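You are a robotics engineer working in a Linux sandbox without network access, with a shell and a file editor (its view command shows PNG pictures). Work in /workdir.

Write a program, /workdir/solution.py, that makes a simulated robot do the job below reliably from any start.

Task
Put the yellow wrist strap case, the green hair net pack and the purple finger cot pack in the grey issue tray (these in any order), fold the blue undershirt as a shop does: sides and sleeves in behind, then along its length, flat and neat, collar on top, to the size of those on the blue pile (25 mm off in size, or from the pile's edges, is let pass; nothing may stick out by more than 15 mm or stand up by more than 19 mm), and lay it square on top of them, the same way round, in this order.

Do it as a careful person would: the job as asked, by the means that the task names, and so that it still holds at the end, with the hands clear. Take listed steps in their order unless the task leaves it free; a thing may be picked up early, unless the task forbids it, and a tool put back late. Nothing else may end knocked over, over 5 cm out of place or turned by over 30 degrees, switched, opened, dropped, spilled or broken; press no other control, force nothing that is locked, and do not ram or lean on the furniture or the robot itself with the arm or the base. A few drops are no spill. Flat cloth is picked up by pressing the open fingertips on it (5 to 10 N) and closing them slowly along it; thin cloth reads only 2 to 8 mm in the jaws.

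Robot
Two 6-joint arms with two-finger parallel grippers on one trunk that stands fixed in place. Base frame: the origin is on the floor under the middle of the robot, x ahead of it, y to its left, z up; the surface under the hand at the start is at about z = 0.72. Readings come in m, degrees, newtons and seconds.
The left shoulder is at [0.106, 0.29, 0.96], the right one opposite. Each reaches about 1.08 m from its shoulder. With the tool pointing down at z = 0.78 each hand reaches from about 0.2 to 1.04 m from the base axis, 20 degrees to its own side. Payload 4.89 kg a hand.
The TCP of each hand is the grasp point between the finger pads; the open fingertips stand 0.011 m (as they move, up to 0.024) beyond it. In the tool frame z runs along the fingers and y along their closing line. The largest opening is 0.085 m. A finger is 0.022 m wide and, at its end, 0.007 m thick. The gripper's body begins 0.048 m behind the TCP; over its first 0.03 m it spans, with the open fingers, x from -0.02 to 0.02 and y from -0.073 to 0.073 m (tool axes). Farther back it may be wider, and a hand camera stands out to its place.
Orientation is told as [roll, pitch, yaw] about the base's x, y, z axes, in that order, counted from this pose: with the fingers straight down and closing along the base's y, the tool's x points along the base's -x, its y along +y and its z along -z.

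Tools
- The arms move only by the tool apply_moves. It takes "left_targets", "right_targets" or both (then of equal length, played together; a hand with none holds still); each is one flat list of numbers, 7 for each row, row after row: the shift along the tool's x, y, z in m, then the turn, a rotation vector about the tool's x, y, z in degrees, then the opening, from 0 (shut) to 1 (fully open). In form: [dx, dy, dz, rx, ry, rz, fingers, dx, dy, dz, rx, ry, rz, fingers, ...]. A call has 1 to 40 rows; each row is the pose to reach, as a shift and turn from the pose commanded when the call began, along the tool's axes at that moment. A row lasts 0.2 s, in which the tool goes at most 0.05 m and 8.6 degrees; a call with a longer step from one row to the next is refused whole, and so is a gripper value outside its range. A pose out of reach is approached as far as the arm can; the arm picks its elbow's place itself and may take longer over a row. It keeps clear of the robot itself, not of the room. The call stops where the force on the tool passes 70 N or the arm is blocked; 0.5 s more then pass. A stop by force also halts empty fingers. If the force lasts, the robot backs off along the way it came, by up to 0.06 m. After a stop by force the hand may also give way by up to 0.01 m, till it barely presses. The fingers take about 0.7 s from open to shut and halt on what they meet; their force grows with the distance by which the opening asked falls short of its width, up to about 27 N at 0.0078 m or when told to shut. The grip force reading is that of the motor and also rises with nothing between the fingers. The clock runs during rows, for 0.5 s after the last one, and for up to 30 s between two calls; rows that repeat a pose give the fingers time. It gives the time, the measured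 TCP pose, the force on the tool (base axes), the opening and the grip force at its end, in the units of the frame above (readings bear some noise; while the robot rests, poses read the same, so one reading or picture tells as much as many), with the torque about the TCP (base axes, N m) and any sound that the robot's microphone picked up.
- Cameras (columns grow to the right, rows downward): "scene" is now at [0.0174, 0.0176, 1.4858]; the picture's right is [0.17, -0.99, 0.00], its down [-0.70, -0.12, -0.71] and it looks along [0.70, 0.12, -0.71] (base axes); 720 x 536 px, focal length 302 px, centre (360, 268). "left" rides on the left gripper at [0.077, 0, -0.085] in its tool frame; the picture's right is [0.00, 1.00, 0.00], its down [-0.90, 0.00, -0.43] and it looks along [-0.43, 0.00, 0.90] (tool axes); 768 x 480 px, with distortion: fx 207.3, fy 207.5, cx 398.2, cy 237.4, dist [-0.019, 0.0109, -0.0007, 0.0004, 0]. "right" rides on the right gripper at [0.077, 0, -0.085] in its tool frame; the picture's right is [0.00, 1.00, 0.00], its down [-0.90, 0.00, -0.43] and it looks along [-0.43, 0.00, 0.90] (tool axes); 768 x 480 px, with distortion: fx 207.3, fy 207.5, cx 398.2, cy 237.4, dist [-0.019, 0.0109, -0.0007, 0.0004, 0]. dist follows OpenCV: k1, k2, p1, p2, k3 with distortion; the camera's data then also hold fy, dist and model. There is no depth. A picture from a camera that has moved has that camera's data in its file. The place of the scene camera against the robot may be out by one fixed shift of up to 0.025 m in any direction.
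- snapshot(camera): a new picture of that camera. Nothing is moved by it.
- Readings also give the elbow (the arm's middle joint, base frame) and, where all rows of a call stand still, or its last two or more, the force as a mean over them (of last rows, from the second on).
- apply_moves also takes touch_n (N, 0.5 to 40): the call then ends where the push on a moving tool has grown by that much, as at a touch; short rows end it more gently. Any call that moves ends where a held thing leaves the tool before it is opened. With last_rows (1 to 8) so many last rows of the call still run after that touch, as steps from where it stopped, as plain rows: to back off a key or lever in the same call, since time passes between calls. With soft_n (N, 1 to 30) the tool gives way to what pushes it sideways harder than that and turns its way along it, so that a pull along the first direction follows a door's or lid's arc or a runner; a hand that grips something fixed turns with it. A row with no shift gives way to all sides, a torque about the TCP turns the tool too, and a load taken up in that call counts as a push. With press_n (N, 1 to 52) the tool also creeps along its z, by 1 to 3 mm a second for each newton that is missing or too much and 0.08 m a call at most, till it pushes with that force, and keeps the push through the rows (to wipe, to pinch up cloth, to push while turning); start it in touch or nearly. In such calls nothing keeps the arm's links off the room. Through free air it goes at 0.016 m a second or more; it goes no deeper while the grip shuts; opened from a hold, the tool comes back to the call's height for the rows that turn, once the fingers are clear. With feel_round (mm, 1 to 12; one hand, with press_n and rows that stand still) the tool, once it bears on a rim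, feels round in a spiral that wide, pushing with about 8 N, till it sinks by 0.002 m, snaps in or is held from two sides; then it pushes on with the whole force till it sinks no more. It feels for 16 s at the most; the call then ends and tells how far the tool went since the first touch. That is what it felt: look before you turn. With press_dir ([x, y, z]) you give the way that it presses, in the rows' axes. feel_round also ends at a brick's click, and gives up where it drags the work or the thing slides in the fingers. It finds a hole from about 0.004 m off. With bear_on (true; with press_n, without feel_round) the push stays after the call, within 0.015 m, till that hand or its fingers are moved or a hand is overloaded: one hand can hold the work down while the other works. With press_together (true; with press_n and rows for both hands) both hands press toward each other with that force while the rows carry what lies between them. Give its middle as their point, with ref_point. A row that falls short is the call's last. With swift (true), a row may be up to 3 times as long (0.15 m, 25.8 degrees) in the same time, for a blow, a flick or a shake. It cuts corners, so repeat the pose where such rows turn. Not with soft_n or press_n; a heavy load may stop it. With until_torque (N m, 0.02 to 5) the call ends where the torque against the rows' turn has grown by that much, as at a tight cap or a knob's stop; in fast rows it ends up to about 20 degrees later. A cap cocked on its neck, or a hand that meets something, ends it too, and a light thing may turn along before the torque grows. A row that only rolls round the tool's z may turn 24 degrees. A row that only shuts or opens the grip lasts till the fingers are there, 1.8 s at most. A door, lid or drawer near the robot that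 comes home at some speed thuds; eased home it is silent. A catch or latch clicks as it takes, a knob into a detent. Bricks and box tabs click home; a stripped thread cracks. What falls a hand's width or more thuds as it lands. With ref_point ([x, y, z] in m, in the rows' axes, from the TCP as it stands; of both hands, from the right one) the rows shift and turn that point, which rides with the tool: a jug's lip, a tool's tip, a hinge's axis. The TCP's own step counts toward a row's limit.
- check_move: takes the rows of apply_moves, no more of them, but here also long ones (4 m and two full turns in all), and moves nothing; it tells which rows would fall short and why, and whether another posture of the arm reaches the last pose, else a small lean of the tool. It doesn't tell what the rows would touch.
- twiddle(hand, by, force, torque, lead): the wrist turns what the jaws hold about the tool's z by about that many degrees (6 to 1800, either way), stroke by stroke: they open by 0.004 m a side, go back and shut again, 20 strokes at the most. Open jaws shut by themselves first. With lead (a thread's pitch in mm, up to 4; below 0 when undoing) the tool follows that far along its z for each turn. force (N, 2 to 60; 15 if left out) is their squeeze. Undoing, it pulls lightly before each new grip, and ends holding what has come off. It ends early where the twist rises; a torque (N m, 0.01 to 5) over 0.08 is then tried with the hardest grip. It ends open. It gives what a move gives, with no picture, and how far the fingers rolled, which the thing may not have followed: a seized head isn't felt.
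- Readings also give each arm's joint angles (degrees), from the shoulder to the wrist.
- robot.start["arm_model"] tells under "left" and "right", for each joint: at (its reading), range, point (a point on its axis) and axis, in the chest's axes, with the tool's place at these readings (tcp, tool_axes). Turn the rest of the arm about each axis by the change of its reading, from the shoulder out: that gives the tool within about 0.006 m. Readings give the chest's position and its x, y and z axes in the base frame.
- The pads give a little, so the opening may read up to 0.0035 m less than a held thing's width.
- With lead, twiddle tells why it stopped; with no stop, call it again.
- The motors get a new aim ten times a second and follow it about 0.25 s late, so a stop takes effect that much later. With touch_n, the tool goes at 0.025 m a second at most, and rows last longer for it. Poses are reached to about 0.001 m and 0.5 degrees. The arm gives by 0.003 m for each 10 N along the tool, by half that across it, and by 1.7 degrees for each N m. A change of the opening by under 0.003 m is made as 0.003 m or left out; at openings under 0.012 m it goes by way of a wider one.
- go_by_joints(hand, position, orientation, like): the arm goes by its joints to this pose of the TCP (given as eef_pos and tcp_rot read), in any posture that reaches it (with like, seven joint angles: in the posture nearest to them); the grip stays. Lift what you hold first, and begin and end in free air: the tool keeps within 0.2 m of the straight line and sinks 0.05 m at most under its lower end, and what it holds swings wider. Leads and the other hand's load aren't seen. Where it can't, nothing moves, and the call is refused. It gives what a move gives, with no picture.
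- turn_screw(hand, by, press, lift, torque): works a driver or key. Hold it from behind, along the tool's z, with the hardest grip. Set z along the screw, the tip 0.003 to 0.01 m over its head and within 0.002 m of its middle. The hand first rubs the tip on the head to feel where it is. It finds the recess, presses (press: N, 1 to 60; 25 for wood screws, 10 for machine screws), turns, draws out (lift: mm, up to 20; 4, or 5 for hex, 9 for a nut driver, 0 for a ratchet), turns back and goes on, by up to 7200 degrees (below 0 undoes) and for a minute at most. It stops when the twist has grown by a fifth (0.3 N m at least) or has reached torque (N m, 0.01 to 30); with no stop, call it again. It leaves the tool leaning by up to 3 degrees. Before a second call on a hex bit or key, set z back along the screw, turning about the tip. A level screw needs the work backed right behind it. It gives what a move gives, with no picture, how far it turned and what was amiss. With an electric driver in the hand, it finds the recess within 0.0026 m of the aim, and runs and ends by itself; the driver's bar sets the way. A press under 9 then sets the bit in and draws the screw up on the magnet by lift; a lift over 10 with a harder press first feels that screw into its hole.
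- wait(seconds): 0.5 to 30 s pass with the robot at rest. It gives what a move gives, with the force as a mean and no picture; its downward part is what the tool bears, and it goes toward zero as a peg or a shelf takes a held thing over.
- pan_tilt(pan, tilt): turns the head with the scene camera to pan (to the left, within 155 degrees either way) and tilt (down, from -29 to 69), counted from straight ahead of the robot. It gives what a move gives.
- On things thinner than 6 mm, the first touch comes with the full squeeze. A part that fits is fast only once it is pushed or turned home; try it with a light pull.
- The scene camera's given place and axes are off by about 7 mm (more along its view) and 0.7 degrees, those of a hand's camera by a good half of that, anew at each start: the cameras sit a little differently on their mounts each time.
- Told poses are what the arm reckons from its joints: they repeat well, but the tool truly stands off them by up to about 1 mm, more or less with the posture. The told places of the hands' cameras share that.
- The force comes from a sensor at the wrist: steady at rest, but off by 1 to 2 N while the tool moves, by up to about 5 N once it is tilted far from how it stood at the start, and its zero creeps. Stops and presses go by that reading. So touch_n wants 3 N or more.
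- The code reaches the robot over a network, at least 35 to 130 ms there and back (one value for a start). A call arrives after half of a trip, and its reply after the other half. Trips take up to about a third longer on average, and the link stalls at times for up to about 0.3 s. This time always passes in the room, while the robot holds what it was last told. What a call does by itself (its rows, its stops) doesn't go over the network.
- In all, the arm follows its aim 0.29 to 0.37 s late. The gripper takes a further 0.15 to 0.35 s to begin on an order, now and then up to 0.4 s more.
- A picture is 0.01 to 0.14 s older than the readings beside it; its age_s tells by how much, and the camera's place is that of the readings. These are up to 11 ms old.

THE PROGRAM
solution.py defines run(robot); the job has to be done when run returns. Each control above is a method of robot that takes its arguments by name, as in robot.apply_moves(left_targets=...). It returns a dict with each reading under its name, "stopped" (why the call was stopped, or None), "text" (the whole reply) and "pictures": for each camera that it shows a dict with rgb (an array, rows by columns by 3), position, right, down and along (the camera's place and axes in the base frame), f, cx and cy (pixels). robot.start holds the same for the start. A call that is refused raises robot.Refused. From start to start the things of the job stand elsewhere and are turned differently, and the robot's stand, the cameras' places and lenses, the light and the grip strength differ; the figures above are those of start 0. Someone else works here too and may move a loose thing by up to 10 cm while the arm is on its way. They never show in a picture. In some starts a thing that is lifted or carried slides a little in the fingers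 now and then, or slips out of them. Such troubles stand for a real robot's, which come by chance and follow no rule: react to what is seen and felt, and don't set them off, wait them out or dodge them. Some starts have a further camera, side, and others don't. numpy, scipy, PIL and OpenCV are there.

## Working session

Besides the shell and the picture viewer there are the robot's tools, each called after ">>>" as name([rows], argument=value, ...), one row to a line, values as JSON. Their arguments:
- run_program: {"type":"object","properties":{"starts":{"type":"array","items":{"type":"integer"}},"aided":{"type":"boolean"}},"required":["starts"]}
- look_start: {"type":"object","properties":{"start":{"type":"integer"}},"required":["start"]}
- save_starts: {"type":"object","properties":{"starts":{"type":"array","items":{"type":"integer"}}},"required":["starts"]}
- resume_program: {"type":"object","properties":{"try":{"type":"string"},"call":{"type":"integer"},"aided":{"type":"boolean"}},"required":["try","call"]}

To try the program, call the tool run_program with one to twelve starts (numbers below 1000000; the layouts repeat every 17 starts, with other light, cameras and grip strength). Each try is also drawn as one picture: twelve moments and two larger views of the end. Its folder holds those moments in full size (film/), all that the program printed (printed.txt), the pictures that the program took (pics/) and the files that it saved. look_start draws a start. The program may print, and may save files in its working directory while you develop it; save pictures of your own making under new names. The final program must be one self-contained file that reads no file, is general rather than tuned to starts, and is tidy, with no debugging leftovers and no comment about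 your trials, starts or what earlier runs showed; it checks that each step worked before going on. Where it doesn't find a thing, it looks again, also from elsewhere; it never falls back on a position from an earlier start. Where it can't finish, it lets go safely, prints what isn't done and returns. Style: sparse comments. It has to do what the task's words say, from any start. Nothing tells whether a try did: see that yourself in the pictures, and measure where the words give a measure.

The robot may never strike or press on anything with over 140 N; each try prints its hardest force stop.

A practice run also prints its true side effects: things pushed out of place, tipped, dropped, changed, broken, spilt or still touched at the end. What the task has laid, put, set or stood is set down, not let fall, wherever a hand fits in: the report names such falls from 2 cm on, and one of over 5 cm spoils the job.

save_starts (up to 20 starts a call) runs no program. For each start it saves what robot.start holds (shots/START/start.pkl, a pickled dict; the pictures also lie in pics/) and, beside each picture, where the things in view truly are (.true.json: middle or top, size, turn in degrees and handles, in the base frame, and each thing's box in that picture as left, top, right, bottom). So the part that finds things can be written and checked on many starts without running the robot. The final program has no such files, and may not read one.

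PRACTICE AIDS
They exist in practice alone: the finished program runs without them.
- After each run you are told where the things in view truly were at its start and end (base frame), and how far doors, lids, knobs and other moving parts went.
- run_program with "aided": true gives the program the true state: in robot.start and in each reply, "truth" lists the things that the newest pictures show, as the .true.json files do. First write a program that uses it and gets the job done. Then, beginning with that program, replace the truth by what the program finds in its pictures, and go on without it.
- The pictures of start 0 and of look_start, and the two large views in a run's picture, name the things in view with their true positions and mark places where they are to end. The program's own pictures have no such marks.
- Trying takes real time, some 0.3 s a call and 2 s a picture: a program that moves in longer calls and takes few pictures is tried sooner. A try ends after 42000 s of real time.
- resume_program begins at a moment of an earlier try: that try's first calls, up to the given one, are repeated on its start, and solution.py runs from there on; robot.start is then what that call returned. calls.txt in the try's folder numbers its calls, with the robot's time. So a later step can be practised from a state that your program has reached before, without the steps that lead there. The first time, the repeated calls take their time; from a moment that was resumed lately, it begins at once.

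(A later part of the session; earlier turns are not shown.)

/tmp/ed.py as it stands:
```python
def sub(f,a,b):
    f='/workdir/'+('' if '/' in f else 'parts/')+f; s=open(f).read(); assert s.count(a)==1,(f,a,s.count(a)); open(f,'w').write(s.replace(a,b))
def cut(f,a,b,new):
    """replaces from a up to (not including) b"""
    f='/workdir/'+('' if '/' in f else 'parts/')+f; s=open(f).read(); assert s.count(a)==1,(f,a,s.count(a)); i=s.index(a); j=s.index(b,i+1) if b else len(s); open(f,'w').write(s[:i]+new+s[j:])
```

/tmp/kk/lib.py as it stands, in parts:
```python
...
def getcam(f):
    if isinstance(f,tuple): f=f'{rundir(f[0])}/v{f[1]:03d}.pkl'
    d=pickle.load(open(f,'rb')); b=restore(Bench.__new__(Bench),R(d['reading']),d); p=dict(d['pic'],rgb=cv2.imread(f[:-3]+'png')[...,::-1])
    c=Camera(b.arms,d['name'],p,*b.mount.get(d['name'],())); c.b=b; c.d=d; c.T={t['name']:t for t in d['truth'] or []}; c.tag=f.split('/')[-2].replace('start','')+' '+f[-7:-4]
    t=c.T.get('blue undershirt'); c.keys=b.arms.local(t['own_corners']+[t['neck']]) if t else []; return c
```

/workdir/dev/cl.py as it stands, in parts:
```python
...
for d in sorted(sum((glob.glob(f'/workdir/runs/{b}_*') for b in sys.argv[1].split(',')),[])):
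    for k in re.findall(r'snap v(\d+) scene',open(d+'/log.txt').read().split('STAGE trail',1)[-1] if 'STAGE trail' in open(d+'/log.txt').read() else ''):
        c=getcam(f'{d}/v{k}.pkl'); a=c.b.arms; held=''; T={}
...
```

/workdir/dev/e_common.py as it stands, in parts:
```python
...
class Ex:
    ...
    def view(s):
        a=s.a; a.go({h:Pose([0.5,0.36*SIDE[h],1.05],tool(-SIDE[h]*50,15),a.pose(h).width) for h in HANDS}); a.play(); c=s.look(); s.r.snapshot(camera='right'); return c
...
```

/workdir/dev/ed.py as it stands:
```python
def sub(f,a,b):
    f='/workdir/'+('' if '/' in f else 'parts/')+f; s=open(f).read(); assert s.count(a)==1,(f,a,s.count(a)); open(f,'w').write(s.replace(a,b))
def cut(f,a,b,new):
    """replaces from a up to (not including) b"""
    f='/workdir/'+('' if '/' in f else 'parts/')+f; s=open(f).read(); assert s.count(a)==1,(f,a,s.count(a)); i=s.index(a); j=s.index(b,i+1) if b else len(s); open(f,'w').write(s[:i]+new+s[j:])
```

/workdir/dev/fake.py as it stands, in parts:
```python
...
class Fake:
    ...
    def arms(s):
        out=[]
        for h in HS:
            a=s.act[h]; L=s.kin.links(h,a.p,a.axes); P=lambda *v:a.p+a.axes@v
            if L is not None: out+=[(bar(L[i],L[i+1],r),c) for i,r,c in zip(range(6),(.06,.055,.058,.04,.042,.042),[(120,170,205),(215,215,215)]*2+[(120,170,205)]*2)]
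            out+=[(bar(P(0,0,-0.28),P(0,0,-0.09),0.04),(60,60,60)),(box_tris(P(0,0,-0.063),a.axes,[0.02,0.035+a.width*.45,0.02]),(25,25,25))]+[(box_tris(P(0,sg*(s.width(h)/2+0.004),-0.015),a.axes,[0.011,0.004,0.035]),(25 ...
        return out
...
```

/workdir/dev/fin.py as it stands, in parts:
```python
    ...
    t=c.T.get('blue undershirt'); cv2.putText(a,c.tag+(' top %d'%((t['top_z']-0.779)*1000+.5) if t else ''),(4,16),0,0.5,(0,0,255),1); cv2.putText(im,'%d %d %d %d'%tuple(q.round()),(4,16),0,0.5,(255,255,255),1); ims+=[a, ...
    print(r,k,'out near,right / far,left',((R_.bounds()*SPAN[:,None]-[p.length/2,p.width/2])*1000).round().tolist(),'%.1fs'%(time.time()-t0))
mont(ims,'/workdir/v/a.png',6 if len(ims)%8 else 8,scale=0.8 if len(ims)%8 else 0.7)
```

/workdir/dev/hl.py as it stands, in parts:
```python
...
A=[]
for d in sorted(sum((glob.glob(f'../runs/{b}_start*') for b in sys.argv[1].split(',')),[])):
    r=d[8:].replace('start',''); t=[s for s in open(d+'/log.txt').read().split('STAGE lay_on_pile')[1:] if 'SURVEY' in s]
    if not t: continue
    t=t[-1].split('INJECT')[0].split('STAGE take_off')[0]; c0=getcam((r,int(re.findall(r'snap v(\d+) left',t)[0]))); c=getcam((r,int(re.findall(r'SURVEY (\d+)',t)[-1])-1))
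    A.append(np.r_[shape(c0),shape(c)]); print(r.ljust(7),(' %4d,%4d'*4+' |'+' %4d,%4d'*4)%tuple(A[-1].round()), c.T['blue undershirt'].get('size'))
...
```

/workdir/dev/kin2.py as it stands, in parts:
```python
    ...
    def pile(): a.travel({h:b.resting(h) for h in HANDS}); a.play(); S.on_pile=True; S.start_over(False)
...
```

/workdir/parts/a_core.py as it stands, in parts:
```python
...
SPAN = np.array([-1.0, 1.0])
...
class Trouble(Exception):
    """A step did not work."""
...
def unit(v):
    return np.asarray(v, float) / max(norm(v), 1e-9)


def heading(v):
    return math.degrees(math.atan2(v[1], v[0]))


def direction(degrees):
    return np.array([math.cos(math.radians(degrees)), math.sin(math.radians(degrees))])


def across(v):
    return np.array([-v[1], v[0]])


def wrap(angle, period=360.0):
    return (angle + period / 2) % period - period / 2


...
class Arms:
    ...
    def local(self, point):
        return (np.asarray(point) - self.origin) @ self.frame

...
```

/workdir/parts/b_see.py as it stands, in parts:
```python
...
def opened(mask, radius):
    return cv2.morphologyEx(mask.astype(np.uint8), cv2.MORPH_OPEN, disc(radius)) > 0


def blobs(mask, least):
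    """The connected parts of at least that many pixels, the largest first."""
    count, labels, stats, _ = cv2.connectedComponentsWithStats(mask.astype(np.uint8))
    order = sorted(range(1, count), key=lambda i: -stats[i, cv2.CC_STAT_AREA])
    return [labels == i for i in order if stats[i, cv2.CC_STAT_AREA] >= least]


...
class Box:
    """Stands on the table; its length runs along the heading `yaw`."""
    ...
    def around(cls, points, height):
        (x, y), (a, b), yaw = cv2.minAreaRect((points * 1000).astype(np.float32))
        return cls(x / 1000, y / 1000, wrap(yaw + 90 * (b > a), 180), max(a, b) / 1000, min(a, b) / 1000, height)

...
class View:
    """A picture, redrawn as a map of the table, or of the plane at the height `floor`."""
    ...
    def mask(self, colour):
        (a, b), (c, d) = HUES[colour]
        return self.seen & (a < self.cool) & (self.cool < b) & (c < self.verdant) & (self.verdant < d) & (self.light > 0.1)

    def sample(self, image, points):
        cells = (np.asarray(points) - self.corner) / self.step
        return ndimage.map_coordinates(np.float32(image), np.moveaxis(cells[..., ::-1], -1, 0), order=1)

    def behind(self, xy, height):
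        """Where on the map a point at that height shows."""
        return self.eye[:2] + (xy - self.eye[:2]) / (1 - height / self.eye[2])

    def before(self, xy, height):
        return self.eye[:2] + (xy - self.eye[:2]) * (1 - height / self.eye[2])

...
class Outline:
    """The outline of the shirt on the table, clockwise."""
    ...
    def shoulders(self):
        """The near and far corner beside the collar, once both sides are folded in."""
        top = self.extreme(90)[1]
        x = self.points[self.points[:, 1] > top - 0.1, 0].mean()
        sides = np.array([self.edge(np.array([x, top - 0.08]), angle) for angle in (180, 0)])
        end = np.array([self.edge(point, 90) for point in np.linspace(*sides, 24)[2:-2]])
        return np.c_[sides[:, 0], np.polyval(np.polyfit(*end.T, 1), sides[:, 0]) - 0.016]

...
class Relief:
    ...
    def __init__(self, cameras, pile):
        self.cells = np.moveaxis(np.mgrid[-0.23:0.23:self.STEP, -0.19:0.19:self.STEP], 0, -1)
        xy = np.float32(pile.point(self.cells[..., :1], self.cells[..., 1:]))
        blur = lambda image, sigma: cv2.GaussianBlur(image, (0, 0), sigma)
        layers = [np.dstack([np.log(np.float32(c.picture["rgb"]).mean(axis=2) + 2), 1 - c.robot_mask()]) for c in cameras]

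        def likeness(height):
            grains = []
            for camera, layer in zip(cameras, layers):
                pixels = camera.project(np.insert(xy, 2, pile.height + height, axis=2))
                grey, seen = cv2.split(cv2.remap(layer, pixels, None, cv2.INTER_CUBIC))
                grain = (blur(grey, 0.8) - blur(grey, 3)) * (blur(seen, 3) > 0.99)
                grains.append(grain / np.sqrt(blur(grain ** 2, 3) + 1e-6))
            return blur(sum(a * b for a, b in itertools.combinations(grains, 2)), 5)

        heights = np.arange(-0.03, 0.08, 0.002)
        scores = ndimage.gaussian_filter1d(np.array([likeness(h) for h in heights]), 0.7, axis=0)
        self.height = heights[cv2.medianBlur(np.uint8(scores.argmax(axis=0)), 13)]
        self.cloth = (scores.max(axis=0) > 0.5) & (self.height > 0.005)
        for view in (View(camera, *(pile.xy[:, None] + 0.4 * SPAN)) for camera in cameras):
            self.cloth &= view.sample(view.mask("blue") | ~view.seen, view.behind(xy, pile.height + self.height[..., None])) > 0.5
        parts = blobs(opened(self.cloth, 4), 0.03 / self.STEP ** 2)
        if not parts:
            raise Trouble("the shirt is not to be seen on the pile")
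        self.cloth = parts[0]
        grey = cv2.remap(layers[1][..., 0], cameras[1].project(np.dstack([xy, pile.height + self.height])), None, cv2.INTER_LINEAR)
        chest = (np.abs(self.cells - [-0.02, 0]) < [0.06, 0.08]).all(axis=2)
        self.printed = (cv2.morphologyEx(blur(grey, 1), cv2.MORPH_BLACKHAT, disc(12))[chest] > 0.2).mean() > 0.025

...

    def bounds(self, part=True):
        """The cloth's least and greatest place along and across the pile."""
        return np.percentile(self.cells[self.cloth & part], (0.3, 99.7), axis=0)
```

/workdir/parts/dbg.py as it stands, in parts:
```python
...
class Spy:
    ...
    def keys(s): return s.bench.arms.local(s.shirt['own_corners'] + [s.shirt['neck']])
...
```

View /workdir/v/b.png

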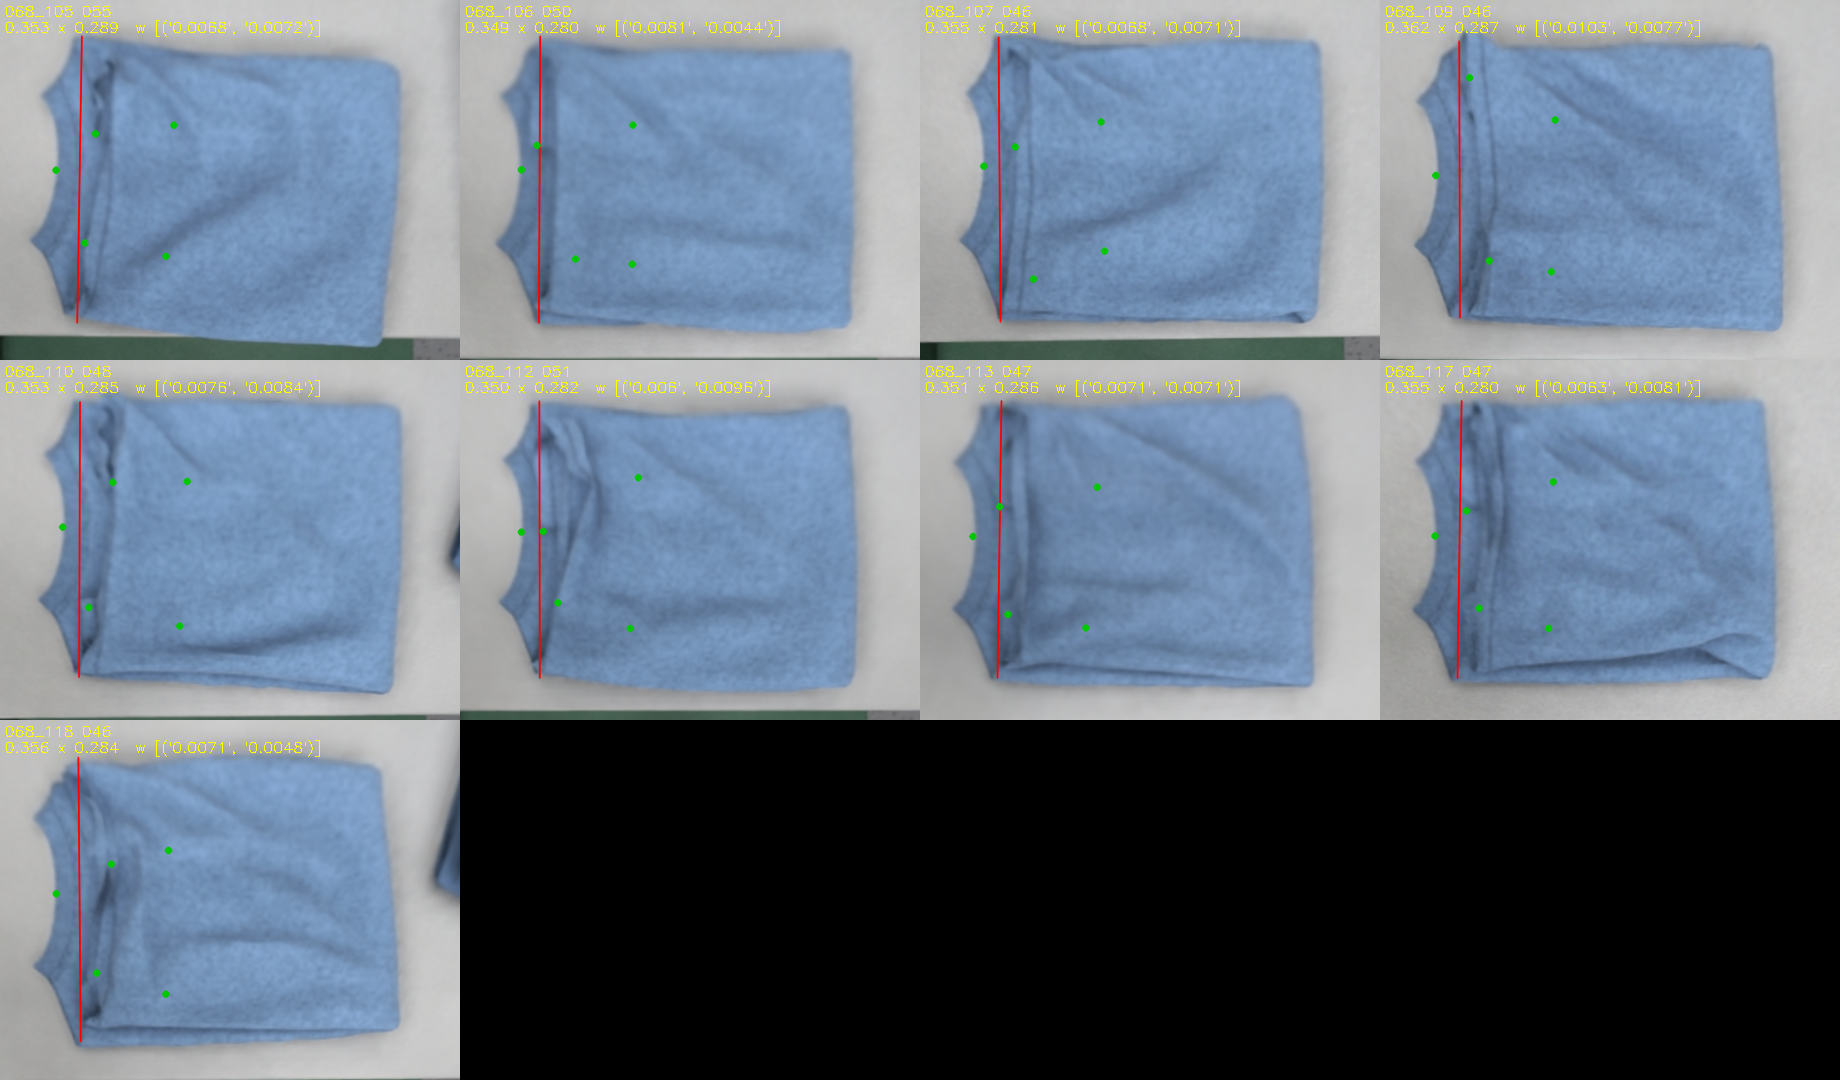

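```bash
cd /workdir/dev && cat > sk.py <<'E'
"""sk.py batches: packet skew on the table against the near end's offset on the pile"""
from lib import *
import re
def shape(c):
    t=c.T['blue undershirt']; C=c.b.arms.local(t['corners'])[:,:2]; N=c.keys[4,:2]; u=unit(N-C.mean(0)); C=C[np.argsort(C@u)]; return np.vstack([q[np.argsort(q@across(u))] for q in (C[:2],C[2:])]),N
A=[]
for d in sorted(sum((glob.glob(f'../runs/{b}_start*') for b in sys.argv[1].split(',')),[])):
  r=d[8:].replace('start','')
  for t in [s for s in open(d+'/log.txt').read().split('STAGE lay_on_pile')[1:] if 'SURVEY' in s.split('STAGE trail')[0]]:
    t=t.split('INJECT')[0].split('STAGE take_off')[0]; c0=getcam((r,int(re.findall(r'snap v(\d+) left',t)[0]))); c=getcam((r,int(re.findall(r'SURVEY (\d+)',t)[0])-1)); p=c.b.pile
    o=Outline(View(c0),c0.b.pile); pts=o.view.before(o.points,0.012); pk=Box.around(pts,0.03); sh=o.shoulders(); al=direction(pk.yaw%180); line=unit(sh[1]-sh[0])
    s=(pts-pk.xy)@al; e=pts[(s<-0.1)&(s>-0.16)]@line; seen=(e.max()+e.min())/2-sh.mean(0)@line
    C0,_=shape(c0); C,N=shape(c); F=np.array([direction(p.yaw),direction(p.yaw+90)]).T; C=(C-p.xy)@F*1000
    A.append([wrap(heading(line)+90-heading(al)),seen*1000,(C0[:2].mean(0)-sh.mean(0))@line*1000,(sh.mean(0)-pk.xy)@across(al)*1000,p.yaw,p.xy[0]*100,C[:2,1].mean(),C[2:,1].mean(),C[0,0]-C[1,0],C[2,0]-C[3,0],C[:2,0].mean(),C[2:,0].mean(),pk.length*1000,pk.width*1000]); print(r.ljust(8),('%7.1f'*len(A[-1]))%tuple(A[-1]))
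A=np.array(A); print(' '*8,*[n.rjust(6) for n in 'angle seen true shoff yaw x nearY farY nearS farS nearX farX len wid'.split()])
for n,v in [('mean',A.mean(0)),('sd',A.std(0))]+[('r%d'%i,np.corrcoef(A.T)[i]) for i in (6,7,8,9,10)]: print(n.ljust(8),('%7.2f'*len(v))%tuple(v))
E
python sk.py 067,068
```

```text
067_100     -0.1   -3.1   -6.3   -4.3   14.0   27.8  -10.0   -5.6   17.2   10.4 -151.7  156.5  349.2  283.4
067_101     -0.0   -1.9  -12.0   -3.2  -15.0   31.6    3.8    1.2    2.0    7.2 -151.5  155.2  354.9  280.2
067_101      1.2   -6.6   -6.6   -0.2  -16.4   31.4    2.1   -2.1   -1.8   -1.6 -151.3  155.8  354.1  277.2
067_102      1.9  -15.4  -19.1   -6.6  -17.8   11.4   -1.1    5.4   11.0   21.1 -150.5  153.8  347.0  275.7
067_104      1.2   -3.4  -11.8    1.6  -11.9   19.5   -9.4  -13.4   -4.0    0.3 -147.7  159.6  352.0  280.4
067_90       0.9   -4.2   -8.5   -1.8   -5.5   28.6    0.0   -1.3   -7.1   -2.0 -146.1  154.9  355.9  278.2
067_92       1.7  -10.5   -7.0   -2.4    1.0   21.4   -0.6    8.3    1.4   -5.2 -154.6  144.1  354.3  271.8
067_93       3.5  -15.1  -15.9   -1.2  -17.9   22.9   -6.9   -2.4   20.8   -5.2 -150.3  160.3  354.7  281.0
067_94       1.7   -9.4  -13.1    1.1  -16.2   18.4   -6.8    4.1    5.6   23.3 -174.9  134.9  354.1  281.9
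067_95       2.1  -13.3  -11.2   -4.3    7.7   22.6  -11.1    3.5    8.3   28.1 -142.4  160.8  352.1  283.5
067_96      -1.0    0.3   -0.3   -4.8   17.8   32.6   -6.4   -1.0   10.1   12.1 -162.4  147.6  356.2  267.7
067_97       1.1  -10.8   -7.8   -5.4   13.9   21.5  -12.0    5.7   12.3    9.8 -146.8  148.5  351.1  282.7
068_105      2.6  -14.8  -16.1   -3.4    1.8   22.8  -15.7   -3.8   19.6    9.4 -148.9  160.6  353.3  288.6
068_106      2.5  -12.2  -10.1   -0.3   -0.2   26.8    4.7   -4.1    3.1    3.0 -147.8  154.2  349.2  280.4
068_107      1.2   -5.9   -5.7   -1.6   -6.5   28.5    5.9   -5.1   -5.4   -0.1 -147.9  157.8  354.7  281.4
068_108     -1.9    3.9    1.4   -5.1    2.9   32.4    2.5   -3.7   -0.4   19.8 -148.3  156.7  349.1  290.2
068_109      1.6  -10.4   -8.1    0.8   -0.9   21.5  -10.9   -9.9   15.4    3.1 -160.7  152.3  361.6  287.2
068_110      1.9  -11.7  -16.8   -2.6  -17.9   26.6  -19.1   -2.5   18.8   17.5 -150.8  157.2  352.5  284.6
068_112      0.9   -9.6   -9.7   -5.8    7.1   22.5  -23.5   -2.2   24.8   24.6 -136.8  169.7  349.6  282.4
068_113      1.1   -5.3  -14.5    0.6   17.7   32.2  -37.2   -8.3   24.0   25.3 -147.0  161.5  351.3  286.1
068_117      0.5   -2.7   -5.7   -1.0   14.0   27.6  -27.6   -8.6   19.1   10.8 -153.5  155.7  355.1  280.4
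068_118     -0.3   -6.1  -13.7   -5.1  -15.1   32.2  -13.4   -7.2   13.2   -2.6 -145.7  161.9  356.0  283.9
          angle   seen   true  shoff    yaw      x  nearY   farY  nearS   farS  nearX   farX    len    wid
mean        1.11  -7.65  -9.94  -2.50  -1.97  25.58  -8.76  -2.41   9.46   9.50-150.81 155.44 353.09 281.31
sd          1.20   5.15   5.04   2.41  12.44   5.45  10.86   5.36   9.68  10.50   7.44   6.95   3.15   5.04
r6         -0.06   0.08   0.28  -0.06  -0.45  -0.01   1.00   0.35  -0.80  -0.45  -0.16  -0.35   0.02  -0.34
r7          0.17  -0.36  -0.07  -0.45  -0.09  -0.35   0.35   1.00  -0.15   0.20  -0.15  -0.50  -0.23  -0.41
r8          0.19  -0.34  -0.37  -0.21   0.33  -0.11  -0.80  -0.15   1.00   0.41   0.09   0.34  -0.08   0.31
r9         -0.13  -0.03  -0.12  -0.30   0.33  -0.16  -0.45   0.20   0.41   1.00   0.01   0.06  -0.49   0.28
r10         0.04  -0.09  -0.11  -0.39   0.14   0.14  -0.16  -0.15   0.09   0.01   1.00   0.84  -0.42   0.26
```

```bash
cd /workdir && cp -r parts parts_bak_069 && cd dev && cat > x5.py <<'E'
from ed import *
cut('b_see.py','''        self.cloth = (scores.max(axis=0) > 0.5) & (self.height > 0.005)''','''        grey = cv2.remap(layers[1]''','''        views = [View(camera, *(pile.xy[:, None] + 0.4 * SPAN)) for camera in cameras]

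        def blue_part(height, mask=True):
            for view in views:
                mask &= view.sample(view.mask("blue") | ~view.seen, view.behind(xy, pile.height + height)) > 0.5
            for blob in blobs(opened(mask, 4), 0.03 / self.STEP ** 2):
                return blob
            raise Trouble("the shirt is not to be seen on the pile")

        self.cloth = blue_part(self.height[..., None], (scores.max(axis=0) > 0.5) & (self.height > 0.005))
        self.silhouette = blue_part(0.0)
''')
cut('b_see.py','''    def bounds(self, part=True):''',None,'''    def bounds(self, mask):
        """How far the mask reaches from the pile's middle: [[back, right], [forward, left]]."""
        return np.percentile(self.cells[mask], (0.3, 99.7), axis=0) * SPAN[:, None]
''')
E
python x5.py; sed -i "s/((R_.bounds()\*SPAN\[:,None\]-\[p.length\/2,p.width\/2\])\*1000).round().tolist()/*[((R_.bounds(m)-[p.length\/2,p.width\/2])*1000).round().astype(int).tolist() for m in (R_.cloth,R_.silhouette)],'true',(lambda C:((np.array([-C.min(0),C.max(0)])-[p.length\/2,p.width\/2])*1000).round().astype(int).tolist())((c.b.arms.local(t['corners'])[:,:2]-p.xy)@np.array([direction(p.yaw),direction(p.yaw+90)]).T) if t else ''/" fin.py; python fin.py 067_100,067_101,067_102,067_104,067_90,067_92,067_93,067_94,067_95,067_96,067_97,068_105,068_106,068_107,068_108,068_109,068_110,068_112,068_113,068_117,068_118 -1 | cut -c1-12,38-
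```

```text
067_100 60 o[[-11, 9], [-4, -6]] [[-4, 17], [2, 0]] true [[-11, 12], [-1, -7]] 1.2s
067_101 81 o[[-12, 4], [-4, -2]] [[-6, 9], [2, 4]] true [[-20, 2], [-9, -4]] 1.1s
067_102 70 o[[-19, 7], [0, 4]] [[-5, 13], [6, 12]] true [[-30, 3], [-7, 5]] 1.1s
067_104 65 o[[-9, 8], [1, -5]] [[-4, 13], [6, 2]] true [[-20, 12], [-10, -11]] 1.1s
067_90 61 ou[-13, 5], [5, 0]] [[-7, 11], [8, 10]] true [[-23, 3], [2, 3]] 1.1s
067_92 61 ou[-8, 2], [-10, 3]] [[2, 6], [-3, 12]] true [[-12, -2], [-16, -3]] 1.0s
067_93 61 ou[-11, -7], [3, -2]] [[-5, 12], [11, 7]] true [[-11, 6], [-1, 0]] 1.1s
067_94 58 ou[13, -2], [-20, -5]] [[16, 9], [4, 2]] true [[7, 10], [-30, -3]] 1.0s
067_95 65 ou[-16, 6], [6, 4]] [[-6, 19], [12, 13]] true [[-40, 11], [6, 3]] 1.0s
067_96 62 ou[-21, 4], [11, -8]] [[-8, 8], [17, -3]] true [[-18, 3], [2, -6]] 1.0s
067_97 65 ou[-15, 3], [-7, 7]] [[-4, 18], [1, 11]] true [[-17, 14], [-15, 12]] 1.0s
068_105 73 o[[-11, 13], [2, 1]] [[-4, 23], [7, 4]] true [[-10, 18], [-4, 5]] 1.1s
068_106 68 o[[-9, 10], [-4, 5]] [[-3, 13], [5, 11]] true [[-16, 5], [-11, 7]] 1.1s
068_107 64 o[[-9, 2], [-7, 4]] [[-1, 7], [-1, 12]] true [[-14, 6], [-10, 2]] 1.0s
068_108 94 o[[-22, 3], [2, 0]] [[-9, 10], [8, 5]] true [[-20, 3], [-1, 4]] 1.1s
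068_109 64 o[[-5, 4], [-4, -4]] [[6, 19], [2, 1]] true [[-1, 17], [-18, -8]] 1.1s
068_110 63 o[[-7, 0], [-1, -1]] [[0, 23], [4, 5]] true [[-11, 23], [-5, 5]] 1.1s
068_112 74 o[[-15, 1], [20, -7]] [[-10, 23], [23, -2]] true [[-20, 23], [14, 0]] 1.2s
068_113 70 o[[-13, 18], [8, -11]] [[-6, 42], [12, -4]] true [[-8, 38], [5, -5]] 1.1s
068_117 70 o[[-6, 9], [7, -10]] [[2, 30], [12, -5]] true [[-7, 32], [-6, -4]] 1.2s
068_118 69 o[[-17, 11], [3, -6]] [[-10, 23], [9, 1]] true [[-16, 17], [-4, -5]] 1.1s
```

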